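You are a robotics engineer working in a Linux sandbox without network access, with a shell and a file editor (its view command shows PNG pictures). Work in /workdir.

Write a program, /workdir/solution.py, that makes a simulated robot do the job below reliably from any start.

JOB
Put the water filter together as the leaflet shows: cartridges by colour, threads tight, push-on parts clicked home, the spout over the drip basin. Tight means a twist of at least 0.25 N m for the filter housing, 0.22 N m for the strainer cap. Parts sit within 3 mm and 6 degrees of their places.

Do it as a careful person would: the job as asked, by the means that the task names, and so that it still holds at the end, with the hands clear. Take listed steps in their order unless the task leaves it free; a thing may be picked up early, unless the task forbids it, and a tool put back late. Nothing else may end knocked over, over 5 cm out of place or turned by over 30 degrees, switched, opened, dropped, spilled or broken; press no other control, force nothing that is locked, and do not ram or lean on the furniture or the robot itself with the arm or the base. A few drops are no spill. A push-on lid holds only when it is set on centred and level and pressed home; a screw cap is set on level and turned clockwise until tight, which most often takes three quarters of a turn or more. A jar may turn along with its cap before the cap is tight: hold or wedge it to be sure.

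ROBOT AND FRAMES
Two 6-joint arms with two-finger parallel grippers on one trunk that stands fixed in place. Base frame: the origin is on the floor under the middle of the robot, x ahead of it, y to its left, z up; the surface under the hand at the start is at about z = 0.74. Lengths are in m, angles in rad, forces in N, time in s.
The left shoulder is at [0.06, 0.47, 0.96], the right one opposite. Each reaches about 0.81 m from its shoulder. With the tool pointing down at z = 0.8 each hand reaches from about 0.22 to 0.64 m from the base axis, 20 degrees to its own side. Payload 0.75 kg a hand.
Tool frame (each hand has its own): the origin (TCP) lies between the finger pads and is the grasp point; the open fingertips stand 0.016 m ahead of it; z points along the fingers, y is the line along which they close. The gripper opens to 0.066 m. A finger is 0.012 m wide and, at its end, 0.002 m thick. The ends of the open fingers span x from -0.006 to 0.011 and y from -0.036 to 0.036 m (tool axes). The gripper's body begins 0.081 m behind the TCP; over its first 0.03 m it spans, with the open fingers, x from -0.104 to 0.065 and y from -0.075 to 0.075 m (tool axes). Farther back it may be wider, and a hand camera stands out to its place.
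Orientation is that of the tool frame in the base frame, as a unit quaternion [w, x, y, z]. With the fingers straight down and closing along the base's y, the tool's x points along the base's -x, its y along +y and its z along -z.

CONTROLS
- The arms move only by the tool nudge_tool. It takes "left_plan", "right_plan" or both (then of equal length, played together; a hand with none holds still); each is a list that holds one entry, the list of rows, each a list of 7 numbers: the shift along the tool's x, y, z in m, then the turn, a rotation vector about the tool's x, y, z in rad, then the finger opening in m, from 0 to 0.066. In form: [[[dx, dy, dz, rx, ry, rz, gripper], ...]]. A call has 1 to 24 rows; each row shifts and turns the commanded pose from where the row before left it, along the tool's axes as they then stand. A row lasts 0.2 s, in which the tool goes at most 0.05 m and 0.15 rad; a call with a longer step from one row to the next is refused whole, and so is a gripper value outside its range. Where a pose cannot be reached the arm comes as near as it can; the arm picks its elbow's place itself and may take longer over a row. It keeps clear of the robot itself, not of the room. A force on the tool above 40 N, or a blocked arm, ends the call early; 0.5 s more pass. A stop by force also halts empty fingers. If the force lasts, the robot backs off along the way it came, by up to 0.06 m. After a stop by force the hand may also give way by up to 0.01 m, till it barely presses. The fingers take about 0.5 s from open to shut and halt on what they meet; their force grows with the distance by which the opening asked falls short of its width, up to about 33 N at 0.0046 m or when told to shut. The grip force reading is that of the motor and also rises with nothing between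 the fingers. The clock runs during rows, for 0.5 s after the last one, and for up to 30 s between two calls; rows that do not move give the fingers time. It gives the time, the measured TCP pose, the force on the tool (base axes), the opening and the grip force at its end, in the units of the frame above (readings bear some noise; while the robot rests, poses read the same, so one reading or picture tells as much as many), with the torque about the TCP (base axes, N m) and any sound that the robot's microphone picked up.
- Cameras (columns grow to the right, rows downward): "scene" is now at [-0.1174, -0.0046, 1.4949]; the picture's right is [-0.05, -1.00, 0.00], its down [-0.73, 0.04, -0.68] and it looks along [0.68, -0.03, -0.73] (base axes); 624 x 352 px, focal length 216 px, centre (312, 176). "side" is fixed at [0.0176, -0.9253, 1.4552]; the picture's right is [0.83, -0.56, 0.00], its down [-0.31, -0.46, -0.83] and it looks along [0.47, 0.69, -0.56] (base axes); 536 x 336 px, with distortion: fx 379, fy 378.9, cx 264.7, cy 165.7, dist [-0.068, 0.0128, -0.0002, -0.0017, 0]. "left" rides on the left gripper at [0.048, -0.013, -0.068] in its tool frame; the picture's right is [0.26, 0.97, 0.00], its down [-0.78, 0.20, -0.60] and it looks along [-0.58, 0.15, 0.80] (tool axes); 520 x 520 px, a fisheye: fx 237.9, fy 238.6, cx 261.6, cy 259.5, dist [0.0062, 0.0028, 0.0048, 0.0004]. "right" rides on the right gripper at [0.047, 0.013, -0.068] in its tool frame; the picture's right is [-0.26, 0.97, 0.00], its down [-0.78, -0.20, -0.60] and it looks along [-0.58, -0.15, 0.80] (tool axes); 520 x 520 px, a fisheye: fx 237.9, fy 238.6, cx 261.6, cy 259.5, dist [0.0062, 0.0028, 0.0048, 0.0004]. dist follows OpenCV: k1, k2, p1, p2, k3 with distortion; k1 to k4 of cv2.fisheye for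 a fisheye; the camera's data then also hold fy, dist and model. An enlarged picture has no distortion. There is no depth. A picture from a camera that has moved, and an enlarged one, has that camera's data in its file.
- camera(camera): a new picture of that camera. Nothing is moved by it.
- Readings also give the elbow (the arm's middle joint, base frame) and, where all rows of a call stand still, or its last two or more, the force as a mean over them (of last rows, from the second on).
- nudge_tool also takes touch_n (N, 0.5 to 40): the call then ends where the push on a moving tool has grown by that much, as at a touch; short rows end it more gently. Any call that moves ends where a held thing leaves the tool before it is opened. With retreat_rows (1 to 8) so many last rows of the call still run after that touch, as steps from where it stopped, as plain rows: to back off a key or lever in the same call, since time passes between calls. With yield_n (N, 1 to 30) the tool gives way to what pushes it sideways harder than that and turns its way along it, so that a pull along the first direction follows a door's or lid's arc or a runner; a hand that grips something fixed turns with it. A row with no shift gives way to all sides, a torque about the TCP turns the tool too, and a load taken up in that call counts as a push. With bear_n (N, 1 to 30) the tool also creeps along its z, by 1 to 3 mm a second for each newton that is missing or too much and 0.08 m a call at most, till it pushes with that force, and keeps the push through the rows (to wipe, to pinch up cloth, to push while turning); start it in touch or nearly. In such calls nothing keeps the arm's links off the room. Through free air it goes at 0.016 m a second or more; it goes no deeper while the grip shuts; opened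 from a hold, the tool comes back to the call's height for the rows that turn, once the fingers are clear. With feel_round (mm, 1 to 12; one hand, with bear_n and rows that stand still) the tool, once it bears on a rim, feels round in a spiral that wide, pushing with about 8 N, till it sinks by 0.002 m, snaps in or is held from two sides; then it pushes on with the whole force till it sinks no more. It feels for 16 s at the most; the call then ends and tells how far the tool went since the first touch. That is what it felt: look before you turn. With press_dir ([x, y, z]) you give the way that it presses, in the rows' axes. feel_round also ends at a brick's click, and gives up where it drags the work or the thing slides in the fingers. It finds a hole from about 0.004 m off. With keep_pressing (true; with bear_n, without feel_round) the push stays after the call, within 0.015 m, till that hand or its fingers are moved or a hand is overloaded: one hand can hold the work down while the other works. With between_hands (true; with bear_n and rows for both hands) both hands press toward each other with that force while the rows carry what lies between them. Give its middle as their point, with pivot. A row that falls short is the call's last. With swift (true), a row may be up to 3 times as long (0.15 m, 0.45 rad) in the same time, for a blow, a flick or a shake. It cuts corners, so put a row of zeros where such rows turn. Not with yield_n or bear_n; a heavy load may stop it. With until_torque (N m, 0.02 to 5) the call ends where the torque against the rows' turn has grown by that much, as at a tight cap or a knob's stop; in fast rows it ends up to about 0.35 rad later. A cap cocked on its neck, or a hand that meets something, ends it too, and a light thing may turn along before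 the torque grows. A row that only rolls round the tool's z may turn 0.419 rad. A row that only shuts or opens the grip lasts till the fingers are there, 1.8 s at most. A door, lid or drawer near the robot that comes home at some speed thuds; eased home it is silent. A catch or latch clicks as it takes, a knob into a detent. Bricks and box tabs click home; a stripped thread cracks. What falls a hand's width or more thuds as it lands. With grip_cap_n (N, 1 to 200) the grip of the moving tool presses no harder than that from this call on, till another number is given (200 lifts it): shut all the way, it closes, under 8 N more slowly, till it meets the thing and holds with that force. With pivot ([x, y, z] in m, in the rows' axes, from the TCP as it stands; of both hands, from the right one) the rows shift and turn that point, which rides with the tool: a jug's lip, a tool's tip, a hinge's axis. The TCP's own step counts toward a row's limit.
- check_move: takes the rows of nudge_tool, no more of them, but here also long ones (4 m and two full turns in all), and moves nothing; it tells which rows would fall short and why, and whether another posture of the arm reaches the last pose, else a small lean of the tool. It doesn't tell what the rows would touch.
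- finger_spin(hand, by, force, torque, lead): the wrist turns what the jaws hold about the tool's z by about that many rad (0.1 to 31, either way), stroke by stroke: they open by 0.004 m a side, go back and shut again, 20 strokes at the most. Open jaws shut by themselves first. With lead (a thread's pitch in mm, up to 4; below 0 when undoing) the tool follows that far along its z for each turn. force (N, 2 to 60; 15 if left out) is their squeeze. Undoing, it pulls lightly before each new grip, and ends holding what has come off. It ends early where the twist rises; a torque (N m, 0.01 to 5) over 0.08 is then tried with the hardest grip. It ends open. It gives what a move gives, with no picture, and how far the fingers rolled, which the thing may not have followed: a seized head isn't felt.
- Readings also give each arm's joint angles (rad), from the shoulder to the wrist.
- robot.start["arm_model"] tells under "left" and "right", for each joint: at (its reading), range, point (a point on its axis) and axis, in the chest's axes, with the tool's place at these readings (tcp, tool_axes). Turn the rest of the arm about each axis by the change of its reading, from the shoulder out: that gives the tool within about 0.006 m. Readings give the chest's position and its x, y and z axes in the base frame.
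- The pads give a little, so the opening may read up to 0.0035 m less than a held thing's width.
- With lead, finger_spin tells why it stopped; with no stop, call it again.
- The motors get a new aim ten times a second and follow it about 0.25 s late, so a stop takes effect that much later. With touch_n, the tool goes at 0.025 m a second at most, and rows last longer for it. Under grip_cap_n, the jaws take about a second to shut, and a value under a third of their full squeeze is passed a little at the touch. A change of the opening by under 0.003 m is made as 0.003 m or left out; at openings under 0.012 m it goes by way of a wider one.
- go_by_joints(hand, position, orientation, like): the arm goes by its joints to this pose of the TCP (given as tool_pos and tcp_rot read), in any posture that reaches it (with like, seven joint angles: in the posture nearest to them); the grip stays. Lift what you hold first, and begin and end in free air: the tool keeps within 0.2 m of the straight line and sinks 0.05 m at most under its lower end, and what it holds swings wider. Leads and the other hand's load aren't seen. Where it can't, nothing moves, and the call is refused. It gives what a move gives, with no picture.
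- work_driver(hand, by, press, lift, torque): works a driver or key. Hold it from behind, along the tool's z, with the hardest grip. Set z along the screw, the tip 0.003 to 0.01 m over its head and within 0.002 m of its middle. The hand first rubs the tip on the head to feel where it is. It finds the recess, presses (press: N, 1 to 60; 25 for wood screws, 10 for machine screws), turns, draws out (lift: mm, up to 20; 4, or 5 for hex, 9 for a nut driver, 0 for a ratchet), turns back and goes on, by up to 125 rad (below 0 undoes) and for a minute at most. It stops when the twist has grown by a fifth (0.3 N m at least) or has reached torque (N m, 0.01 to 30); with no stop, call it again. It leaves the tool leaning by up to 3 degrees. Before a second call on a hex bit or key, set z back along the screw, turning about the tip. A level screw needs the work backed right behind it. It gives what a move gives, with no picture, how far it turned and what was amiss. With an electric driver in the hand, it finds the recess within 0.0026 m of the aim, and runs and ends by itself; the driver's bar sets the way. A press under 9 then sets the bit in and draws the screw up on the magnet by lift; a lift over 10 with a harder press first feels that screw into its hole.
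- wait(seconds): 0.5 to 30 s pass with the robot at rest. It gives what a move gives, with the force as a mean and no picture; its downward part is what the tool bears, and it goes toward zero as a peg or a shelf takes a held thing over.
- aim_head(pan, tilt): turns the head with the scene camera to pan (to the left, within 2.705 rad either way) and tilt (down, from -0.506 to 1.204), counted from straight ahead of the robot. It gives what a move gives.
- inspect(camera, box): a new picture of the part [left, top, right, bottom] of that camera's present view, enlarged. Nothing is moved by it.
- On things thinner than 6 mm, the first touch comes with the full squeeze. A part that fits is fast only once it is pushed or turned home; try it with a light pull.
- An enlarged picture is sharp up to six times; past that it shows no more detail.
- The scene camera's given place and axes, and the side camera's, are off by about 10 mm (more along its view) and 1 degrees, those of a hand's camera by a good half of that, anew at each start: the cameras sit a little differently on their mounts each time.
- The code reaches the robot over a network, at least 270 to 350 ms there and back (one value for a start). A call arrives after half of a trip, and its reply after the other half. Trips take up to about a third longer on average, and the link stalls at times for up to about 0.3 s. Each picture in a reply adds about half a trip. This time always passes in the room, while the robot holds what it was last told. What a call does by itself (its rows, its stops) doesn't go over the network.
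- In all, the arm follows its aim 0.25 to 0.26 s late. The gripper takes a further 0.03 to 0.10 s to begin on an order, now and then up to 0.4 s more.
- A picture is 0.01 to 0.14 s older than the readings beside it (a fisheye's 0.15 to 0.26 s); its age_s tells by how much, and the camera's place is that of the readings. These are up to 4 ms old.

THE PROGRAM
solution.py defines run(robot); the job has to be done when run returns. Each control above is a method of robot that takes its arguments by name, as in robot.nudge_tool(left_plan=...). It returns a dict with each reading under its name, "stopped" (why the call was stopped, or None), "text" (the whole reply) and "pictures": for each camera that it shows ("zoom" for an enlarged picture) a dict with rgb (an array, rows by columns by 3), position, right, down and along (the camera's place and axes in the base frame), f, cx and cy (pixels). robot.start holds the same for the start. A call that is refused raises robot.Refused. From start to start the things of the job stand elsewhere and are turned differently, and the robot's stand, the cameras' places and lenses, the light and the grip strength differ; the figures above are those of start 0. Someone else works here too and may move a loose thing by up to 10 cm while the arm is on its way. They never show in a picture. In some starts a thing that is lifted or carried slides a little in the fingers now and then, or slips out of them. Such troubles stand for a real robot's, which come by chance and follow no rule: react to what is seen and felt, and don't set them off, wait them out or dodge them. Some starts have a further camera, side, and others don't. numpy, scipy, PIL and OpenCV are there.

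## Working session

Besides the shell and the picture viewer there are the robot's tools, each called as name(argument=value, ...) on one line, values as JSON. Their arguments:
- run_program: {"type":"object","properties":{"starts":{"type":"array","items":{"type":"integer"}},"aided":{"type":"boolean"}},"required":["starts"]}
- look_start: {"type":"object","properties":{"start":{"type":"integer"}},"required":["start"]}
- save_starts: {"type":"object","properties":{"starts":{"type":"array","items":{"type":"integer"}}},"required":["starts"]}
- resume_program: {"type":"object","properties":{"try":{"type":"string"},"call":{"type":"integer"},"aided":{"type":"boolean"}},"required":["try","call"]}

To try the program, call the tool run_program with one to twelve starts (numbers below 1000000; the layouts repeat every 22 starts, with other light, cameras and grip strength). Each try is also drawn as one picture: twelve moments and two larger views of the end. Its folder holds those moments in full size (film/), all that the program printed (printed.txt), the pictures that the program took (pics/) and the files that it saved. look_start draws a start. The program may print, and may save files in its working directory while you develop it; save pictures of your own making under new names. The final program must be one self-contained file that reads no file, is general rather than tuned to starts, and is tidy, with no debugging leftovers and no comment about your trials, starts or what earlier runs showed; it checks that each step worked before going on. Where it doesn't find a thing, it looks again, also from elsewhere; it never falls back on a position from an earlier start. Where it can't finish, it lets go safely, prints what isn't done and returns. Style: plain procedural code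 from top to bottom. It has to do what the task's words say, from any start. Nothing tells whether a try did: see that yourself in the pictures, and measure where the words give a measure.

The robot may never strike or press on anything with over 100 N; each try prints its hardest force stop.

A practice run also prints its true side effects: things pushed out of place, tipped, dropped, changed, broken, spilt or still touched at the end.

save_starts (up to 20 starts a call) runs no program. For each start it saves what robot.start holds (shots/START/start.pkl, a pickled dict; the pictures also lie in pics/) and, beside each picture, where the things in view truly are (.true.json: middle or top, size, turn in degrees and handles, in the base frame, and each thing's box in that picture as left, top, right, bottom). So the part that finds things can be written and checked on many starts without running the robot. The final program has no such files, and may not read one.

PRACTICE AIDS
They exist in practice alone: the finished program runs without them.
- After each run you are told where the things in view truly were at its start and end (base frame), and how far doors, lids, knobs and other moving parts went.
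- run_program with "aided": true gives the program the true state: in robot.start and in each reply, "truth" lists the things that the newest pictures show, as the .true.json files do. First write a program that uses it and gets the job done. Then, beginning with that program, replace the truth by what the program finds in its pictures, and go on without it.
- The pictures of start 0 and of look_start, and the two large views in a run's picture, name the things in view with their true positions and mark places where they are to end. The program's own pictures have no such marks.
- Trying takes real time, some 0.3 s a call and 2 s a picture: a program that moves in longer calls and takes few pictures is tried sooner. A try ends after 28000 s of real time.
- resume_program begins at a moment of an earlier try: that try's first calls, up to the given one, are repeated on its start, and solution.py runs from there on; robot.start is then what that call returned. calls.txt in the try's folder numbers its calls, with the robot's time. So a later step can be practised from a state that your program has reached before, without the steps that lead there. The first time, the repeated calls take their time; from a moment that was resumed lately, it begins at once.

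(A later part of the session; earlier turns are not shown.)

```bash
cd /workdir; cat src/d_*.py src/e_*.py
```

```text
# ---------------------------------------------------------------- pictures


def make_view(picture):
    """A picture with its camera: T is the camera's pose, with x to the right, y down and z along the view."""
    axes = np.stack([picture["right"], picture["down"], picture["along"]], 1)
    view = dict(T=pose(picture["position"], Rotation.from_matrix(axes).as_matrix()),
                f=np.array([picture["f"], picture.get("fy", picture["f"])]),
                c=np.array([picture["cx"], picture["cy"]]) - 0.5,
                fisheye=picture["dist"] if picture.get("model") == "fisheye" else None,
                image=cv2.GaussianBlur(np.float32(picture["rgb"]), (0, 0), 0.7))
    view["usable"] = np.zeros(view["image"].shape[:2], np.uint8)
    view["usable"][2:-2, 2:-2] = 1
    if view["fisheye"] is not None:
        rows, columns = np.indices(view["usable"].shape)
        view["usable"][np.hypot(columns - view["c"][0], rows - view["c"][1]) > 1.12 * view["f"][0]] = 0
    return view


def project(view, points):
    p = apply(inv(view["T"]), points)
    if view["fisheye"] is None:
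        return p[..., :2] / np.maximum(p[..., 2:], 1e-4) * view["f"] + view["c"]
    r = np.maximum(np.linalg.norm(p[..., :2], axis=-1, keepdims=True), 1e-9)
    theta = np.arctan2(r, p[..., 2:])
    bent = theta * np.polyval([*view["fisheye"][::-1], 1], np.minimum(theta, 1.3) ** 2)
    return p[..., :2] / r * bent * view["f"] + view["c"]


def sample(image, pixels, how=cv2.INTER_LINEAR):
    """The image at an (n, m, 2) array of pixels; zero outside of it."""
    pixels = np.float32(np.clip(pixels, -50, 5000))
    return np.concatenate([cv2.remap(image, part, None, how) for part in np.array_split(pixels, len(pixels) // 30000 + 1)])


def in_view(view, points):
    return sample(view["usable"], project(view, points)[:, None], cv2.INTER_NEAREST)[:, 0] > 0


def shade(solids, eye, rays):
    """The colour that rays are expected to meet (nan where unknown), with the distance and the solid."""
    depth, index, level = cast(solids, eye, rays)
    table = np.array([COLOURS[s["colour"]] for s in solids] + [COLOURS["unknown"]], float)
    return table[index] * (0.75 + 0.25 * level[:, None]), depth, index


def visible_edges(view, solids, others):
    """The edges of solids that a view should show, each with the colour step expected across it."""
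    eye = view["T"][:3, 3]
    points, tangents, lengths, owner = outline(solids, eye)
    keep = np.flatnonzero(in_view(view, points))
    rays, distance = unit(points[keep] - eye), np.linalg.norm(points[keep] - eye, axis=1)
    across = np.cross(rays, tangents[keep])
    weight = np.clip(np.linalg.norm(across, axis=1) * lengths[keep] / distance * view["f"][0] / 4, 0, 1.5)
    across = unit(across)
    sides = [shade(solids + others, eye, unit(rays + k * across / view["f"][0])) for k in (-0.8, 0.8)]
    own = [(index == owner[keep]) & (abs(depth - distance) < 0.003 + 0.4 * np.array([s["half"][0] for s in solids])[owner[keep]])
           for _, depth, index in sides]
    covered = np.minimum(sides[0][1], sides[1][1]) < distance - 0.012
    step = np.log(sides[1][0]) - np.log(sides[0][0])
    mirrors = np.array([s["colour"] == "chrome" for s in solids + others] + [False])
    good = (own[0] | own[1]) & ~covered & ~(np.linalg.norm(step, axis=1) < 0.2) & ~(mirrors[sides[0][2]] & mirrors[sides[1][2]])
    keep, across = keep[good], across[good]
    pixels = project(view, points[keep])
    tangent = unit(project(view, points[keep] + 1e-4 * tangents[keep]) - pixels)
    normal = tangent[:, ::-1] * [1, -1]
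    normal *= np.sign(np.sum(normal * (project(view, points[keep] + 1e-4 * across) - pixels), 1))[:, None]
    return dict(id=keep, points=points[keep], pixels=pixels, normal=normal, step=step[good], weight=weight[good])


def edge_profiles(view, edges, reach):
    """How much the picture looks like each edge, at half-pixel steps along its normal."""
    offsets = np.arange(-2 * reach - 3, 2 * reach + 4) / 2
    pixels = edges["pixels"][:, None] + offsets[None, :, None] * edges["normal"][:, None]
    colours = sample(view["image"], pixels)
    usable = sample(view["usable"], pixels, cv2.INTER_NEAREST)
    slope = (colours[:, 4:] - colours[:, :-4]) / (colours.mean(1, keepdims=True) + 15)
    expected = np.nan_to_num(unit(edges["step"]))
    size = np.linalg.norm(slope, axis=2)
    along = np.maximum(np.einsum("nkc,nc->nk", slope, expected), 0)
    strength = np.where(np.isnan(edges["step"][:, :1]), 0.6 * size, along ** 3 / (size ** 2 + 1e-9))
    peak = np.zeros_like(strength)
    middle = strength[:, 1:-1]
    peak[:, 1:-1] = (middle >= strength[:, 2:]) & (middle > strength[:, :-2])
    bend = np.minimum(strength[:, 2:] + strength[:, :-2] - 2 * middle, -1e-9)
    where = offsets[3:-3] + np.clip((strength[:, :-2] - strength[:, 2:]) / bend / 4, -0.25, 0.25)
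    score = peak[:, 1:-1] * middle ** 2 / (middle ** 2 + 0.12 ** 2) * usable[:, 1:-5] * usable[:, 5:-1]
    best = np.argsort(-score, 1)[:, :5]
    return np.take_along_axis(where, best, 1), np.take_along_axis(score, best, 1)


def settle_edges(J, where, score, weight, u, prior_at, blurs):
    """Moves the parameters u till the edges lie on peaks of their profiles; returns u and the support."""
    for blur in blurs:
        pull = score * np.exp(-0.5 * ((where - (J @ u)[:, None]) / blur) ** 2)
        total = pull.sum(1) + 1e-9
        w = weight * total / (total + 0.25) / (2 * blur ** 2 + 2)
        u = np.linalg.solve(J.T @ (J * w[:, None]) + np.eye(len(u)), J.T @ (w * (pull * where).sum(1) / total) + prior_at)
    found = (score * np.exp(-0.5 * (where - (J @ u)[:, None]) ** 2)).max(1)
    return u, weight @ found - 0.5 * (u - prior_at) @ (u - prior_at), J.T @ (J * w[:, None])


def fit(views, solids, others, centre, freedom, reach=12, rounds=3):
    """The small motion of solids about centre that lays their edges on those of the pictures.

    The rows of freedom are the motions allowed (shift, then turn), each one standard deviation long.
    Returns the motion, the share of the expected edges that was found, their number and the information gained.
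    """
    freedom = np.asarray(freedom, float)
    total, share, count, information = np.zeros(len(freedom)), 0.0, 0.0, None
    draws = np.random.default_rng(0).normal(size=(24, len(freedom)))
    for stage in range(rounds):
        motion = twist(total @ freedom, centre)
        rows = []
        for view in views:
            edges = visible_edges(view, moved(motion, solids), others)
            if len(edges["id"]) > 3:
                back = apply(inv(motion), edges["points"])
                J = np.stack([np.sum((project(view, apply(twist((total + 0.01 * e) @ freedom, centre), back))
                                      - edges["pixels"]) * edges["normal"], 1) / 0.01 for e in np.eye(len(freedom))], 1)
                rows.append((J, *edge_profiles(view, edges, max(4, reach // 2 ** stage)), edges["weight"]))
        if not rows:
            return np.eye(4), 0.0, 0.0, None
        J, where, score, weight = [np.concatenate(column) for column in zip(*rows)]
        wide = max(4, reach // 2 ** stage) / 2
        starts = [(0 * total, np.geomspace(wide, 0.8, 12)), (0 * total, np.geomspace(1.5, 0.8, 6))]
        if stage == 0:
            scale = min(1.0, wide / (np.sqrt(np.mean(np.sum(J * J, 1))) + 1e-9))
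            starts += [(scale * d, np.geomspace(max(wide / 3, 1), 0.8, 8)) for d in draws]
        u, support, information = max((settle_edges(J, where, score, weight, u, -total, blurs) for u, blurs in starts),
                                      key=lambda result: result[1])
        total = total + u
        count = weight.sum()
        share = (support + 0.5 * total @ total) / count
    return twist(total @ freedom, centre), share, count, information


def free_motions(shift, angle):
    return np.diag([shift] * 3 + [angle] * 3)


# ---------------------------------------------------------------- the arms' geometry

SIDE = dict(left=-1, right=1)
UPPER_ARM, FOREARM, HAND_LENGTH = np.array([0.05955, 0, 0.3]), 0.3, 0.1998
ARMS = {}


def shoulder(hand):
    return np.array([0.06, -0.47 * SIDE[hand], 0.96])


def chain(hand, angles):
    """For joint angles (any stack of six): the tool's pose, a point on each joint's axis and these axes."""
    a = np.moveaxis(np.asarray(angles), -1, 0)
    waist = rot_z(a[0])
    fore = waist @ rot_y(a[1] + a[2])
    rolled = fore @ rot_z(a[3])
    R = rolled @ rot_y(a[4]) @ rot_z(a[5])
    elbow = shoulder(hand) + waist @ rot_y(a[1]) @ UPPER_ARM
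    wrist = elbow + FOREARM * fore[..., 2]
    root = 0 * elbow + shoulder(hand)
    axes = [waist[..., 2], waist[..., 1], waist[..., 1], fore[..., 2], rolled[..., 1], R[..., 2]]
    return pose(wrist + HAND_LENGTH * R[..., 2], R), np.stack([root, root, elbow] + 3 * [wrist], -2), np.stack(axes, -2)


def solve_chain(hand, T):
    """The joint angles, elbow up and wrist bent down, for tool poses; nan where out of reach."""
    w = T[..., :3, 3] - HAND_LENGTH * T[..., :3, 2] - shoulder(hand)
    upper, crook = np.linalg.norm(UPPER_ARM), np.arctan2(UPPER_ARM[0], UPPER_ARM[2])
    cosine = (np.sum(w * w, -1) - upper ** 2 - FOREARM ** 2) / (2 * upper * FOREARM)
    bend = np.arccos(np.where(abs(cosine) <= 1, cosine, np.nan))
    raised = np.arctan2(np.hypot(w[..., 0], w[..., 1]), w[..., 2]) - crook
    raised = raised - np.arctan2(FOREARM * np.sin(bend), upper + FOREARM * np.cos(bend))
    M = np.swapaxes(rot_z(heading(w)) @ rot_y(raised + bend + crook), -1, -2) @ T[..., :3, :3]
    return np.stack([heading(w), raised, bend + crook, heading(M[..., 2]), np.arccos(np.clip(M[..., 2, 2], -1, 1)),
                     np.arctan2(M[..., 2, 1], -M[..., 2, 0])], -1)


def jacobian(hand, angles, point):
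    """How each joint shifts a point of the tool and turns the tool."""
    _, points, axes = chain(hand, angles)
    return np.hstack([np.cross(axes, point - points), axes]).T


def loads(hand, angles):
    """The torque of the arm's own weight about each joint."""
    T, points, axes = chain(hand, angles)
    masses = [(1, 8, 0.35 * points[..., 1, :] + 0.65 * points[..., 2, :]), (2, 8, (points[..., 2, :] + points[..., 3, :]) / 2),
              (5, 7, T[..., :3, 3] + T[..., :3, :3] @ [-0.012, 0, -0.105])]
    return sum(weight * np.cross(axes, centre[..., None, :] - points)[..., 2] * -(np.arange(6) <= last).astype(float)
               for last, weight, centre in masses)


# An arm's faults: six joint offsets, six sags under load, the shift of its stand and the turn of its camera.
FAULT_USUAL = np.concatenate([np.zeros(6), [0, 0, 0, -0.01, -0.015, 0], np.zeros(6)])
FAULT_SPREAD = np.concatenate([[0.04, 0.02, 0.02, 0.05, 0.05, 0.05], [1e-6, 0.001, 0.002, 0.01, 0.01, 0.01], [0.02] * 3, [0.008] * 3])


def true_pose(hand, angles, faults=None):
    """Where the tool really is when the joints read these angles."""
    faults = ARMS[hand]["faults"] if faults is None else faults
    return shifted(chain(hand, angles + faults[:6] + faults[6:12] * loads(hand, angles))[0], faults[12:15])


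def angles_for(hand, T):
    """What the joints have to read for the tool to be really at T."""
    faults = ARMS[hand]["faults"]
    angles = solve_chain(hand, shifted(T, -faults[12:15]))
    return angles - faults[:6] - faults[6:12] * loads(hand, angles - faults[:6])


def tool(hand):
    return true_pose(hand, ARMS[hand]["angles"])


def mount(hand, faults=None):
    """The camera's pose in the tool's frame. Its turn is reckoned about the fingertips, whose place in the picture is known."""
    faults = ARMS[hand]["faults"] if faults is None else faults
    return turned_about(np.array([FINGER_X, 0, FINGER_END]), turn(faults[15:])) @ ARMS[hand]["mount"]


def learn_faults(hand):
    """Fits the arm's faults to all places from which its camera has seen the base."""
    arm = ARMS[hand]
    angles, cameras, weights = [np.array(column) for column in zip(*arm["sightings"])]

    def misfit(u):
        faults = FAULT_USUAL + u * FAULT_SPREAD
        off = cameras @ inv(true_pose(hand, angles, faults) @ mount(hand, faults))
        shift = np.einsum("nij,nj->ni", off[:, :3], cameras[:, :, 3]) - cameras[:, :3, 3]
        return np.append(np.einsum("nij,nj->ni", weights, np.hstack([shift, turn_vector(off[:, :3, :3])])), u)

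    best = least_squares(misfit, (arm["faults"] - FAULT_USUAL) / FAULT_SPREAD, loss="soft_l1", f_scale=2)
    arm["faults"] = FAULT_USUAL + best.x * FAULT_SPREAD
    return best.fun[:6 * len(angles)].reshape(-1, 6)


# ---------------------------------------------------------------- moving the arms

DROOP = np.array([0, 0.0027, 0.0023, 0, 0.008, 0])
PLAY = np.array([0.0045, 0.0065, 0.005, 0.001, 0.001, 0.002])
PLAY_PER_LOAD = np.array([0, 0.0008, 0, 0, 0, 0])
SOFTNESS = np.array([0.015, 0.0038, 0.0038, 0.018, 0.014, 0.02])
HEARD = dict(clicks=0)


def quaternion_pose(p, q):
    return pose(p, Rotation.from_quat(np.roll(q, -1)).as_matrix())


def note_readings(reply):
    HEARD["clicks"] += any(word in str(reply.get("heard")) for word in ("snap", "click"))
    for hand, arm in ARMS.items():
        arm["read"] = quaternion_pose(reply[hand + "_tool_pos"], reply[hand + "_tcp_rot"])
        told = np.array(reply[hand + "_joint angles"])[[0, 1, 3, 4, 5, 6]] * ([1, 1, 1, 1, 1, 1] if hand == "right" else [-1, 1, 1, -1, 1, -1])
        arm["angles"] = told + joint_step(hand, told, arm["read"])
        arm["gap"] = reply[hand + "_finger_gap"]
        arm["wrench"] = np.append(reply.get(hand + "_mean force", reply[hand + "_ft_force"]), reply[hand + "_torque"])


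def joint_step(hand, angles, T):
    """The small change of the angles that brings the chain's tool to T."""
    now = chain(hand, angles)[0]
    scale = np.array([1, 1, 1, 0.15, 0.15, 0.15])
    J = jacobian(hand, angles, now[:3, 3]) * scale[:, None]
    return np.linalg.solve(J.T @ J + 1e-4 * np.eye(6), J.T @ (difference(T, now) * scale))


def meet_arms(robot):
    for hand in SIDE:
        ARMS[hand] = dict(faults=FAULT_USUAL, sightings=[], way=np.zeros(6), bias=np.zeros(6), opening=WIDE_OPEN, holds=None)
    note_readings(robot.start)
    for hand, arm in ARMS.items():
        arm["aim"] = arm["angles"].copy()
        arm["lens"] = make_view(robot.start["pictures"][hand])
        arm["told_mount"] = arm["mount"] = inv(arm["read"]) @ arm["lens"]["T"]


def lag(hand, angles, way):
    """How far the joints come to rest from their aim: they droop, and friction holds them back on their way."""
    load = loads(hand, angles)
    return DROOP * load - way * (PLAY + PLAY_PER_LOAD * abs(load))


def send(robot, hand, aims, **options):
    """Commands the joint angles aims, one row for each (more where the step is too long), and notes the readings."""
    arm, rows = ARMS[hand], []
    before = chain(hand, arm["aim"])[0]
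    for T in chain(hand, np.array(aims))[0]:
        step = inv(before) @ T
        turned = turn_vector(step[:3, :3])
        count = int(max(np.linalg.norm(step[:3, 3]) / 0.048, np.linalg.norm(turned) / 0.145)) + 1
        rows += [[*(turn(-turned * k / count) @ step[:3, 3] / count), *(turned / count), arm["opening"]] for k in range(count)]
        before = T
    for first in range(0, len(rows), 24):
        reply = robot.nudge_tool(**{hand + "_plan": [np.array(rows[first:first + 24]).tolist()]}, **options)
        note_readings(reply)
        if reply["stopped"]:
            break
    arm["aim"] = np.array(aims[-1])
    if reply["stopped"] or "out of reach" in reply["text"]:
        settle_aim(robot, hand, arm["angles"] - lag(hand, arm["angles"], 0))
    return reply


def follow(robot, hand, path, rest=1, free=True, **options):
    """Takes the joints through the angles of path, one row for each, with their lag allowed for.

    A move that ends in free air tells how much the lag differs from what was expected.
    """
    arm, aims = ARMS[hand], []
    turning_point = arm["angles"]
    for angles in path:
        going = abs(angles - turning_point) > 0.002
        arm["way"] = np.where(going, np.sign(angles - turning_point), arm["way"])
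        turning_point = np.where(going, angles, turning_point)
        aims.append(angles - lag(hand, angles, arm["way"]) - arm["bias"])
    reply = send(robot, hand, aims + aims[-1:] * rest, **options)
    if free and not reply["stopped"] and abs(arm["angles"] - path[-1]).max() < 0.04:
        arm["bias"] = np.clip(arm["bias"] + 0.6 * (arm["angles"] - path[-1]), -0.03, 0.03)
    return reply


def settle_aim(robot, hand, angles):
    """Goes to these angles by the joints, after which the commanded pose is known exactly."""
    T = chain(hand, angles)[0]
    told = np.insert(angles, 2, 0) * [SIDE[hand], 1, 1, 1, SIDE[hand], 1, SIDE[hand]]
    try:
        note_readings(robot.go_by_joints(hand=hand, position=T[:3, 3].tolist(), like=told.tolist(),
                                         orientation=np.roll(Rotation.from_matrix(T[:3, :3]).as_quat(), 1).tolist()))
        ARMS[hand].update(aim=angles, way=np.zeros(6), bias=np.zeros(6))
    except robot.Refused:
        ARMS[hand].update(aim=ARMS[hand]["angles"], way=np.zeros(6), bias=-lag(hand, ARMS[hand]["angles"], 0))


def ease(robot, hand):
    """Takes the push off whatever the hand bears on, so that it doesn't spring when it comes free."""
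    arm = ARMS[hand]
    send(robot, hand, [arm["angles"] - lag(hand, arm["angles"], 0.5 * arm["way"]) - arm["bias"]] * 2)


def glide(robot, hand, shift):
    """Shifts the commanded pose without turning it, which the arm follows most exactly."""
    rows = int(np.linalg.norm(shift) / 0.003) + 1
    shares = np.minimum(np.arange(1, rows + 2) / rows, 1)[:, None]
    aims = solve_chain(hand, shifted(chain(hand, ARMS[hand]["aim"])[0], shares * shift))
    if not np.isnan(aims).any():
        send(robot, hand, aims)


def creep(robot, hand, step, rows=1):
    """Moves the joints by a small step from where they are, taking up the play of those that turn round."""
    arm = ARMS[hand]
    way = np.where(step != 0, np.sign(step), arm["way"])
    start = arm["aim"] + 0.9 * (lag(hand, arm["angles"], arm["way"]) - lag(hand, arm["angles"], way))
    arm["way"] = way
    return send(robot, hand, [start + step * min(k / rows, 1) for k in range(1, rows + 2)])


def correct(robot, hand, goal, point, within):
    """One step that brings a point riding with the tool towards its goal, sparing joints that would move too little.

    within is what counts as near enough sideways, in height and in tilt. Returns False if it is near enough already.
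    """
    arm = ARMS[hand]
    scale = 1 / np.repeat(within, [2, 1, 3])
    now = tool(hand) @ pose(point)
    error = difference(goal @ pose(point), now)
    rows = int(np.linalg.norm(error[:3]) / 0.003) + 1
    error = error * scale
    if max(np.hypot(*error[:2]), abs(error[2]), np.linalg.norm(error[3:])) < 1:
        return False
    J = jacobian(hand, arm["angles"], now[:3, 3]) * scale[:, None]
    options = []
    for moving in itertools.product((False, True), repeat=6):
        step = np.linalg.solve((J * moving).T @ (J * moving) + np.eye(6) / (0.02 * rows) ** 2, (J * moving).T @ error)
        doubt = np.where(step * arm["way"] > 0, 0.0003, 0.15 * PLAY + 0.0003) * moving
        options.append((np.sum((error - J @ step) ** 2) + np.sum((J * doubt) ** 2), step))
    creep(robot, hand, min(options, key=lambda option: option[0])[1], rows)
    return True


def trim(robot, hand, goal, point, within=(0.001, 0.0012, 1.5 * DEG)):
    for _ in range(3):
        if not correct(robot, hand, goal, point, within):
            break


def push(robot, hand, point, force):
    """Pushes straight down through a point of the tool, by aiming each soft joint beyond where it is, and eases off."""
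    arm = ARMS[hand]
    torques = jacobian(hand, arm["angles"], apply(tool(hand), point))[:3].T @ (-force * UP)
    full = arm["angles"] - lag(hand, arm["angles"], np.tanh(torques)) - arm["bias"] + SOFTNESS * torques
    send(robot, hand, [*np.linspace(arm["aim"], full, 8), full, full, full])
    send(robot, hand, np.linspace(arm["aim"], arm["angles"] - lag(hand, arm["angles"], 0) - arm["bias"], 5))
    arm["way"] = np.zeros(6)


def set_opening(robot, hand, opening, **options):
    ARMS[hand]["opening"] = float(np.clip(opening, 0, WIDE_OPEN))
    send(robot, hand, [ARMS[hand]["aim"]] * 2, **options)


def joint_line(hand, start, end, pace=1.0):
    """Angles from start to end, one for each row, setting off and arriving gently."""
    poses = chain(hand, np.linspace(start, end, 9))[0]
    steps = inv(poses[:-1]) @ poses[1:]
    rows = 8 * max(np.linalg.norm(steps[:, :3, 3], axis=1).max() / 0.042, np.linalg.norm(turn_vector(steps[:, :3, :3]), axis=1).max() / 0.12,
                   abs(end - start).max() / 1.2) / pace
    speed = np.minimum(1, np.minimum(np.arange(1, int(rows) + 4), np.arange(int(rows) + 3, 0, -1)) / 2.5)
    return start + (end - start) * (np.cumsum(speed) / speed.sum())[:, None]


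def straight_line(start, end, stride):
    """Poses from start to end, one for each row."""
    step = difference(end, start)
    count = int(max(np.linalg.norm(step[:3]), 0.3 * np.linalg.norm(step[3:])) / stride) + 1
    return np.array([twist(step * k / count, start[:3, 3]) @ start for k in range(1, count + 1)])


def slide(robot, hand, *goals, stride=0.012):
    """Moves the tool straight to each of the goals. Where something holds it back it eases off, and the result is False."""
    path = np.vstack([angles_for(hand, straight_line(a, b, stride)) for a, b in zip((tool(hand), *goals), goals)])
    path = path[~np.isnan(path).any(1)]
    if not len(path) or follow(robot, hand, path)["stopped"]:
        return False
    if np.linalg.norm((tool(hand) - true_pose(hand, path[-1]))[:3, 3]) > 0.012:
        ARMS[hand]["bias"] = np.zeros(6)
        ease(robot, hand)
        return False
    return True


# ---------------------------------------------------------------- the hands' cameras


def hand_view(hand, picture):
    view = make_view(picture)
    read = view["T"] @ inv(ARMS[hand]["told_mount"])
    view["angles"] = ARMS[hand]["angles"] + joint_step(hand, ARMS[hand]["angles"], read)
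    view["tool"] = true_pose(hand, view["angles"])
    view["T"] = view["tool"] @ mount(hand)
    return view


def look(robot, hand):
    return hand_view(hand, robot.camera(camera=hand)["pictures"][hand])


def look_closely(robot, hand, points):
    """An enlarged picture from a hand's camera that shows these points."""
    pixels = project(dict(ARMS[hand]["lens"], T=tool(hand) @ mount(hand)), points)
    low, high = pixels.min(0), pixels.max(0)
    half = np.clip((high - low).max() / 2 + 12, 105, 150)
    middle = np.clip((low + high) / 2, half + 1, 519 - half)
    reply = robot.inspect(camera=hand, box=np.append(middle - half, middle + half).tolist())
    return hand_view(hand, reply["pictures"]["zoom"])
```

```bash
cd /workdir; cat src/f_*.py src/g_*.py
```

```text
# ---------------------------------------------------------------- finding things by their colours

CLASSES = [name for name in COLOURS if name != "unknown"]


def colour_space(rgb):
    logs = np.log(np.float32(rgb) + 6)
    return np.stack([logs.mean(-1), logs[..., 0] - logs[..., 1], logs[..., 1] - logs[..., 2]], -1)


def balanced(view):
    """A view with its exposure and colour cast set right by the table, or by the white plate where no table shows."""
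    pixels = view["image"][view["usable"] > 0][::7]
    tones = colour_space(pixels)
    brown = pixels[(abs(tones[:, 1] - 0.33) < 0.2) & (abs(tones[:, 2] - 0.33) < 0.2)]
    if len(brown) > 0.08 * len(pixels):
        gain = COLOURS["table"] / np.median(brown, 0)
    else:
        gain = COLOURS["white"] / np.percentile(pixels, 80, 0)
    return dict(view, image=np.float32(view["image"] * gain))


def classify(view):
    """Adds to a balanced view how well each pixel fits each class of colour."""
    tones = colour_space(view["image"])
    fits = []
    for name in CLASSES:
        off = tones - colour_space(COLOURS[name])
        leeway = 0.08 + 0.0014 * np.ptp(COLOURS[name]) + 100 / np.max(COLOURS[name]) ** 2
        fits.append(np.exp(-0.5 * (off[..., 0] / np.where(off[..., 0] > 0, 0.25, 0.4)) ** 2
                           - 0.5 * (off[..., 1] ** 2 + off[..., 2] ** 2) / leeway ** 2))
    fits = np.nan_to_num(np.stack(fits, -1))
    view["fits"] = fits / (fits.max(-1, keepdims=True) + 0.01)
    view["fits"][..., CLASSES.index("chrome")] = 1 - view["fits"][..., CLASSES.index("table")]
    return view


def classes_of(solids):
    return np.array([CLASSES.index(s["colour"]) if s["colour"] in CLASSES else -1 for s in solids] + [-1])


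def template(solids, eye, size=26):
    """Points on the visible faces of solids and just beside them: place, class, sign and weight."""
    centre = np.mean([s["T"][:3, 3] for s in solids], 0)
    R = turn_onto(UP, unit(centre - eye))
    corners = (outline(solids, eye)[0] - eye) @ R
    low, high = (corners[:, :2] / corners[:, 2:]).min(0), (corners[:, :2] / corners[:, 2:]).max(0)
    pitch = np.sqrt(np.prod(high - low)) / size
    grid = np.stack(np.meshgrid(*[np.arange(a - 2 * pitch, b + 2.5 * pitch, pitch) for a, b in zip(low, high)], [1.0]), -1)[:, :, 0]
    rays = unit(grid.reshape(-1, 3)) @ R.T
    depth, index, _ = cast(solids, eye, rays)
    away, (rows, columns) = distance_transform_edt((index < 0).reshape(grid.shape[:2]), return_indices=True)
    away, nearest = away.ravel(), (rows * grid.shape[1] + columns).ravel()
    kinds = classes_of(solids)[index[nearest]]
    keep = (kinds >= 0) & ((away == 0) | (abs(away - 2) < 0.5))
    kinds, inside = kinds[keep], away[keep] == 0
    weight = np.where(inside, np.bincount(kinds, inside)[kinds].clip(1) ** -0.5, 1.0)
    weight = np.where(inside, 0.65 * weight / weight[inside].sum(), 0.35 / max((~inside).sum(), 1))
    return eye + rays[keep] * depth[nearest][keep, None], kinds, inside, weight


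def class_fits(view, points, kinds):
    """How well a view fits these classes at these points, and whether it shows the points."""
    pixels = np.rint(project(view, points)).astype(int)
    columns, rows = pixels[..., 0].clip(0, view["usable"].shape[1] - 1), pixels[..., 1].clip(0, view["usable"].shape[0] - 1)
    return view["fits"][rows, columns, kinds], view["usable"][rows, columns] > 0


def agreement(view, pattern, shifts):
    """How well a template fits a view, from 0 to 1, at each of some shifts."""
    points, kinds, inside, weight = pattern
    fits, shown = class_fits(view, points + shifts[:, None], kinds)
    return np.where(shown, np.where(inside, fits, 1 - fits), np.where(inside, 0.4, 0.8)) @ weight / weight.sum()


def colour_match(view, solids, others):
    """How well the colours of solids fit a view where others leave them in sight, and how much of them only they explain."""
    eye = view["T"][:3, 3]
    points, kinds, inside, weight = template(solids, eye)
    depth, index, _ = cast(others, eye, unit(points - eye))
    fits, shown = class_fits(view, points, kinds)
    shown &= depth > np.linalg.norm(points - eye, axis=1) - 0.012
    behind = classes_of(others)[index]
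    explained = class_fits(view, points, behind)[0] * (behind >= 0)
    match = np.average(np.where(inside, fits, np.maximum(1 - fits, explained)), weights=weight * shown * (inside | (behind >= 0)) + 1e-9)
    return match, np.average(fits * shown * (1 - explained), weights=weight * inside)


def grid_of(xs, ys):
    return np.stack(np.meshgrid(xs, ys, [0.0]), -1).reshape(-1, 3)


def search(view, solids, ways, places):
    """Tries solids in each of some poses at each of some places; gives the best fits, as score and pose, the best first."""
    found = []
    cells = np.floor(places[:, :2] / 0.16) @ [1, 100]
    for cell in np.unique(cells):
        middle = places[cells == cell].mean(0)
        shifts = places[cells == cell] - middle
        for T in ways:
            pattern = template(moved(shifted(T, middle), solids), view["T"][:3, 3])
            few = np.searchsorted(np.cumsum(pattern[3]), (np.arange(24) + 0.5) / 24 * pattern[3].sum())
            likely = shifts[np.argsort(-agreement(view, [column[few] for column in pattern[:3]] + [np.ones(24)], shifts))[:20]]
            scores = agreement(view, pattern, likely)
            found.append((scores.max(), shifted(T, middle + likely[scores.argmax()])))
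    return sorted(found, key=lambda option: -option[0])


def verify(view, solids, T, others, tilt=0.01):
    """Lays solids that are about at T on a view's edges. Returns how convincing that is, from 0 to 1, and their pose."""
    size = max(bulk(solid) for solid in solids)
    tilt, plain = (max(tilt, 0.03), 0.55) if solids[0]["colour"] == "chrome" else (tilt, 0.75)
    reach = int(np.clip((0.008 + 0.1 * size) * view["f"][0] / np.linalg.norm((T - view["T"])[:3, 3]), 6, 32))
    motion, share, count, _ = fit([view], moved(T, solids), others, T[:3, 3], np.diag([0.004, 0.004, 0.0015, tilt, tilt, 0.12]), reach)
    match, telling = colour_match(view, moved(motion @ T, solids), others)
    return min(share / plain, 1.1) * min(count / 12, 1) * np.clip(2 * match - 0.8, 0, 1.1) * min(telling / 0.3, 1), motion @ T


def unexplained(view, known):
    """A view with those pixels left out of use that show known solids."""
    usable = view["usable"].copy()
    for solid, kind in zip(known, classes_of(known)):
        points = outline([solid], view["T"][:3, 3])[0]
        points = points[in_view(view, points)]
        if len(points) > 8 and solid["colour"] not in ("table", "wood"):
            hull = cv2.convexHull(np.int32(project(view, points)))
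            x, y, width, height = cv2.boundingRect(hull)
            window = np.s_[y:y + height, x:x + width]
            covered = cv2.fillConvexPoly(np.zeros_like(usable[window]), hull - [x, y], 1) > 0
            usable[window][covered & ((kind < 0) | (view["fits"][window][..., kind] > 0.3))] = 0
    return dict(view, usable=usable)


def spot(view, solids, ways, places, others):
    """Where solids most convincingly are, of some poses at some places: how convincing it is, and their pose."""
    found, tried = [(0.0, None)], []
    for score, T in search(unexplained(view, others), solids, ways, places):
        if len(tried) == 8 or score < 0.55:
            break
        if sum(np.linalg.norm((T - other)[:3, 3]) < 0.025 for other in tried) < 4:
            tried.append(T)
            found.append(verify(view, solids, T, others))
    return max(found, key=lambda option: option[0])
# ---------------------------------------------------------------- planning: postures, grips and ways

ROOM = dict(parts=[])
BACK_OFF, LIFT, REGRIP_COST = 0.055, 0.04, 6


def leaning(azimuth, lean):
    """The tool's axes when it points down and, by lean, outwards along azimuth."""
    return rot_z(azimuth) @ rot_y(-lean) @ DOWNWARD


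def rest_angles(hand):
    return solve_chain(hand, pose([0.27, -0.62 * SIDE[hand], 1.1], leaning(-35 * DEG * SIDE[hand], 0)))


def strain(angles):
    """How awkward postures are; infinite where the arm cannot take them."""
    _, raised, elbow, forearm, wrist, roll = np.moveaxis(angles, -1, 0)
    fine = (raised < 1.17) & (elbow > 0.5) & (elbow < 2.95) & (abs(forearm) < 2.7) & (wrist > 0.22) & (wrist < 2.1) & (abs(roll) < 2.93)
    cost = (np.maximum(1 - elbow, 0) / 0.35) ** 2 + (np.maximum(0.55 - wrist, 0) / 0.22) ** 2 + (forearm / 1.8) ** 2 + (roll / 2.8) ** 4
    return np.where(fine, cost, np.inf)


def within_reach(hand, T):
    """Angles for pose T, drawn in towards the shoulder and stood more upright as far as it takes."""
    inward = unit((shoulder(hand) - T[:3, 3]) * [1, 1, 0])
    tried = [(shift + 0.12 * share, pose(T[:3, 3] + shift * inward, turn(share * turn_vector(turn_onto(T[:3, 2], -UP))) @ T[:3, :3]))
             for shift in np.arange(-0.06, 0.4, 0.01) for share in (0, 0.25, 0.5, 1)]
    angles = angles_for(hand, np.array([T for _, T in tried]))
    return angles[np.argmin(np.array([abs(change) for change, _ in tried]) + 0.01 * strain(angles))]


def shape_of(part):
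    return moved(part["T"], SHAPES[part["kind"]])


def surroundings(*left_out):
    """The solids of everything on the table, but for some parts and what the hands hold."""
    held = [arm["holds"] for arm in ARMS.values()]
    parts = [part for part in ROOM["parts"] if part["T"] is not None and not any(part is other for other in [*left_out, *held])]
    return TRUNK + moved(ROOM["base"], BASE) + [solid for part in parts for solid in shape_of(part)]


def clearance(tools, balls, solids, floor=TABLE_TOP):
    """For each of a stack of poses, how far the balls that ride with it stay from the solids and the table."""
    points = apply(tools, balls[:, :3])
    flat = points.reshape(-1, 3)
    gap = flat[:, 2] - floor
    for s in solids:
        near = np.flatnonzero(np.sum((flat - s["T"][:3, 3]) ** 2, 1) < (bulk(s) + 0.075) ** 2)
        gap[near] = np.minimum(gap[near], distance_to([s], flat[near]))
    return (gap.reshape(points.shape[:2]) - balls[:, 3]).min(1)


def part_balls(kind, T=np.eye(4)):
    """Points on a part's surface, as balls of no size."""
    return np.pad(apply(T, surface_points(kind)), ((0, 0), (0, 1)))


def opening_for(width):
    return min(width + 0.018, WIDE_OPEN)


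@functools.cache
def grips(kind):
    """All ways to grip a part: the tool's poses in the part's frame, the widths, and which are fit for mounting."""
    found = []
    for middle, closing, width, depth, for_mounting in grip_lines(kind):
        across = UP if abs(closing[2]) < 0.5 else np.eye(3)[0]
        for sign in (1, -1)[:1 + (len(spins(kind)) == 1)]:
            axes = np.stack([np.cross(sign * closing, -across), sign * closing, -across], 1)
            tools = pose(middle, axes @ rot_y(np.arange(-180, 180, 7.5) * DEG)) @ pose([-FINGER_X, 0, -depth])
            balls = hand_balls(opening_for(width))
            room = np.min([clearance(tools @ pose([0, 0, -back]), balls, SHAPES[kind], -1) for back in (0, 0.015, 0.03, BACK_OFF)], 0)
            body = np.min([clearance(tools @ pose([0, 0, -back]), balls[20:], SHAPES[kind], -1) for back in (0, 0.03, BACK_OFF)], 0)
            found += [(T, width, for_mounting) for T in tools[(room > 0.003) & (body > (0.012 if kind == "spout" else 0))]]
    return [np.array(column) for column in zip(*found)]


def tool_costs(hand, tools, width, solids, rise, margin=0.002):
    """What it costs to have the tool at each of these poses, to lift it by rise and to back it off with open fingers."""
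    cost = np.full(len(tools), np.inf)
    some = (tools[:, 2, 2] < -0.1) & (abs(tools[:, 2, 1]) < 0.87)
    cost[some] = sum(share * strain(angles_for(hand, T)) for share, T in
                     ((1, tools[some]), (0.3, tools[some] @ pose([0, 0, -BACK_OFF])), (0.5, shifted(tools[some], rise * UP))))
    some = np.isfinite(cost)
    if some.any():
        at, balls = tools[some], hand_balls(opening_for(width))
        tips = clearance(at, balls[:8], solids)
        body = np.min([clearance(at, balls[8:], solids), clearance(shifted(at, rise / 2 * UP), balls, solids)]
                      + [clearance(at @ pose([0, 0, -back]), balls, solids) for back in (BACK_OFF / 2, BACK_OFF)], 0)
        cost[some] += ((np.arccos(-at[:, 2, 2]) / (45 * DEG)) ** 3 + 6 * at[:, 2, 1] ** 2 + 2 * np.maximum(at[:, 2, 0], 0) ** 0.5
                       + np.where((tips > margin - 0.0055) & (body > margin), (np.maximum(0.016 - body, 0) / 0.008) ** 2, np.inf))
    return cost


def grip_costs(hand, kind, T, solids, wanted, rise=LIFT):
    """What each of the wanted grips costs with the part at T, at its best spin; and the tool's pose for it."""
    tools, widths, _ = grips(kind)
    tools = T @ pose(R=rot_z(spins(kind))) @ tools[:, None]
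    cost = np.full(tools.shape[:2], np.inf)
    for width in np.unique(widths[wanted]):
        some = wanted & (widths == width)
        cost[some] = tool_costs(hand, tools[some].reshape(-1, 4, 4), width, solids, rise).reshape(some.sum(), -1)
    return cost.min(1), tools[np.arange(len(cost)), cost.argmin(1)]


def seat_of(part):
    return ROOM["base"] @ part["seat"]


def seatings(part):
    """The poses in which a part may be put on, each with its cost: spout and elbow can be swivelled once they are on."""
    yaws = dict(spout=(0, 30, 60, 90), elbow=(0, -45, 45, 90)).get(part["kind"], (0,))
    return [(seat_of(part) @ pose(R=rot_z(yaw * DEG)), (2.5 + abs(yaw) / 45) * (yaw != 0)) for yaw in yaws]


def headroom(part):
    """How high over its seat a part is brought in."""
    return HEADROOM.get(part["kind"], part["sink"] + 0.03)


def lift_for(part):
    """How far a part is lifted when it is taken: right off its seat if it is on there."""
    on_seat = "seat" in part and np.linalg.norm((part["T"] - seat_of(part))[:2, 3]) < 0.02
    return max(headroom(part), LIFT) if on_seat else LIFT


def upright(T):
    return T[2, 2] > 0.9


def resting_places(kind, lying, solids):
    """Free places where a part can be set down between two grips, standing or lying."""
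    ways = [T[:3, :3] for T in ways_to_rest(kind, lying)[::(6 if kind == "spout" else 3) if lying else 2]]
    count = 1 if lying else 8 if len(ways) == 1 else 3
    places = []
    for R in ways:
        spots = shifted(on_table(kind, R), grid_of(np.arange(0.24, 0.6, 0.03), np.arange(-0.42, 0.43, 0.03)))
        free = clearance(spots, part_balls(kind), solids, -1)
        worth = np.minimum(free, 0.06) - 0.1 * np.hypot(spots[:, 0, 3] - 0.36, spots[:, 1, 3])
        chosen = []
        for k in np.argsort(-worth):
            if free[k] > 0.02 and len(chosen) < count and all(np.linalg.norm(spots[k, :3, 3] - T[:3, 3]) > 0.07 for T in chosen):
                chosen.append(spots[k])
        places += chosen
    return places


def plan_grip(part):
    """The next move of a part: the hand, the tool's pose, the grip's width, where to set it down (None: on its seat), the cost."""
    kind, solids = part["kind"], surroundings(part)
    _, widths, for_mounting = grips(kind)
    here, tools = [np.array(column) for column in zip(*[grip_costs(hand, kind, part["T"], solids, widths > 0, lift_for(part)) for hand in SIDE])]
    onward = np.min([[grip_costs(hand, kind, T, solids, for_mounting, headroom(part))[0] + extra for hand in SIDE]
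                     for T, extra in seatings(part)], 0)
    via, places = np.full(onward.shape, -1), []
    if (here + onward).min() > (100 if kind == "spout" else REGRIP_COST + 1):
        places = resting_places(kind, False, solids) + ([] if upright(part["T"]) else resting_places(kind, True, solids))
        useful = np.isfinite(here).any(0) | np.isfinite(onward).any(0) | for_mounting
        there = np.array([[grip_costs(hand, kind, T, solids, useful)[0] for hand in SIDE] for T in places])
        for _ in range(2 if places else 0):
            through = there + (there + onward).min((1, 2), keepdims=True) + REGRIP_COST
            via = np.where(through.min(0) < onward, through.argmin(0), via)
            onward = np.minimum(onward, through.min(0))
    best = np.unravel_index(np.argmin(here + onward), here.shape)
    if np.isinf(here[best] + onward[best]):
        return None
    return list(SIDE)[best[0]], tools[best], widths[best[1]], places[via[best]] if via[best] >= 0 else None, (here + onward)[best]


def plan_rescue(part, coming):
    """If solids that are still to come would make a part hard to take: the hand, the tool's pose, the width and a better place."""
    kind, solids = part["kind"], surroundings(part)
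    widths = grips(kind)[1]
    later = min(grip_costs(hand, kind, part["T"], solids + coming, widths > 0)[0].min() for hand in SIDE)
    if later < 10:
        return None
    here, tools = [np.array(column) for column in zip(*[grip_costs(hand, kind, part["T"], solids, widths > 0) for hand in SIDE])]
    places = resting_places(kind, False, solids + coming) + ([] if upright(part["T"]) else resting_places(kind, True, solids + coming))
    if not places or here.min() > later - 3:
        return None
    cost = here + np.array([[grip_costs(hand, kind, T, solids + coming, np.isfinite(here).any(0))[0] for hand in SIDE] for T in places])
    place, side, grip = np.unravel_index(cost.argmin(), cost.shape)
    return (list(SIDE)[side], tools[side, grip], widths[grip], places[place]) if np.isfinite(cost.min()) else None


def way_clearance(hand, path, solids):
    """How far the hand, what it holds and the forearm stay from everything along a path of angles."""
    arm = ARMS[hand]
    balls = hand_balls(max(arm["gap"], arm["opening"]))
    if arm["holds"] is not None:
        balls = np.vstack([balls, part_balls(arm["holds"]["kind"], arm["grip"])])
    joints = chain(hand, path)[1] + arm["faults"][12:15]
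    forearm = pose(joints[:, 3], np.eye(3)), pose((joints[:, 3] + joints[:, 2]) / 2, np.eye(3))
    return np.min([clearance(true_pose(hand, path), balls, solids)]
                  + [clearance(T, np.array([[0, 0, 0, 0.045]]), solids) for T in forearm], 0)


def plan_way(hand, goal):
    """Joint angles to pass on the way to the angles goal: straight there if that is clear, else over the top."""
    start, solids = ARMS[hand]["angles"], surroundings()
    ends = true_pose(hand, np.array([start, goal]))
    ways = [[start, goal]]
    for height in (0.86, 0.92, 0.98, 1.05, 1.12):
        for inward in (0, 0.1):
            over = [within_reach(hand, shifted(T, max(height - T[2, 3], 0) * UP + inward * unit((shoulder(hand) - T[:3, 3]) * [1, 1, 0])))
                    for T in ends]
            ways += [[start, over[0], goal], [start, over[1], goal], [start, *over, goal]]
    at_ends = np.minimum(way_clearance(hand, np.array([start, goal]), solids), 0.03)
    best = (-np.inf, None)
    for way in ways:
        path = np.vstack([np.linspace(a, b, int(abs(b - a).max() / 0.06) + 8) for a, b in zip(way, way[1:])])
        places = true_pose(hand, path)[:, :3, 3]
        wanted = np.min([np.minimum(end + 0.3 * np.linalg.norm(places - T[:3, 3], axis=1), 0.03) for end, T in zip(at_ends, ends)], 0)
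        short = (way_clearance(hand, path, solids) - wanted).min()
        if short > -0.002:
            return way
        best = max(best, (short, way), key=lambda option: option[0])
    return best[1]


def travel(robot, hand, angles):
    """Takes the hand to these angles, clear of everything; the other arm makes way first."""
    for other in ARMS:
        if other != hand:
            park(robot, other)
    way = plan_way(hand, angles)
    pace = 1.0 if ARMS[hand]["holds"] is None else 0.8
    return follow(robot, hand, np.vstack([joint_line(hand, a, b, pace) for a, b in zip(way, way[1:]) if abs(b - a).max() > 1e-4]))


def park(robot, hand):
    if abs(ARMS[hand]["angles"] - rest_angles(hand)).max() < 0.1:
        return
    way = plan_way(hand, rest_angles(hand))
    follow(robot, hand, np.vstack([joint_line(hand, a, b) for a, b in zip(way, way[1:])]), rest=0)
    settle_aim(robot, hand, rest_angles(hand))
```

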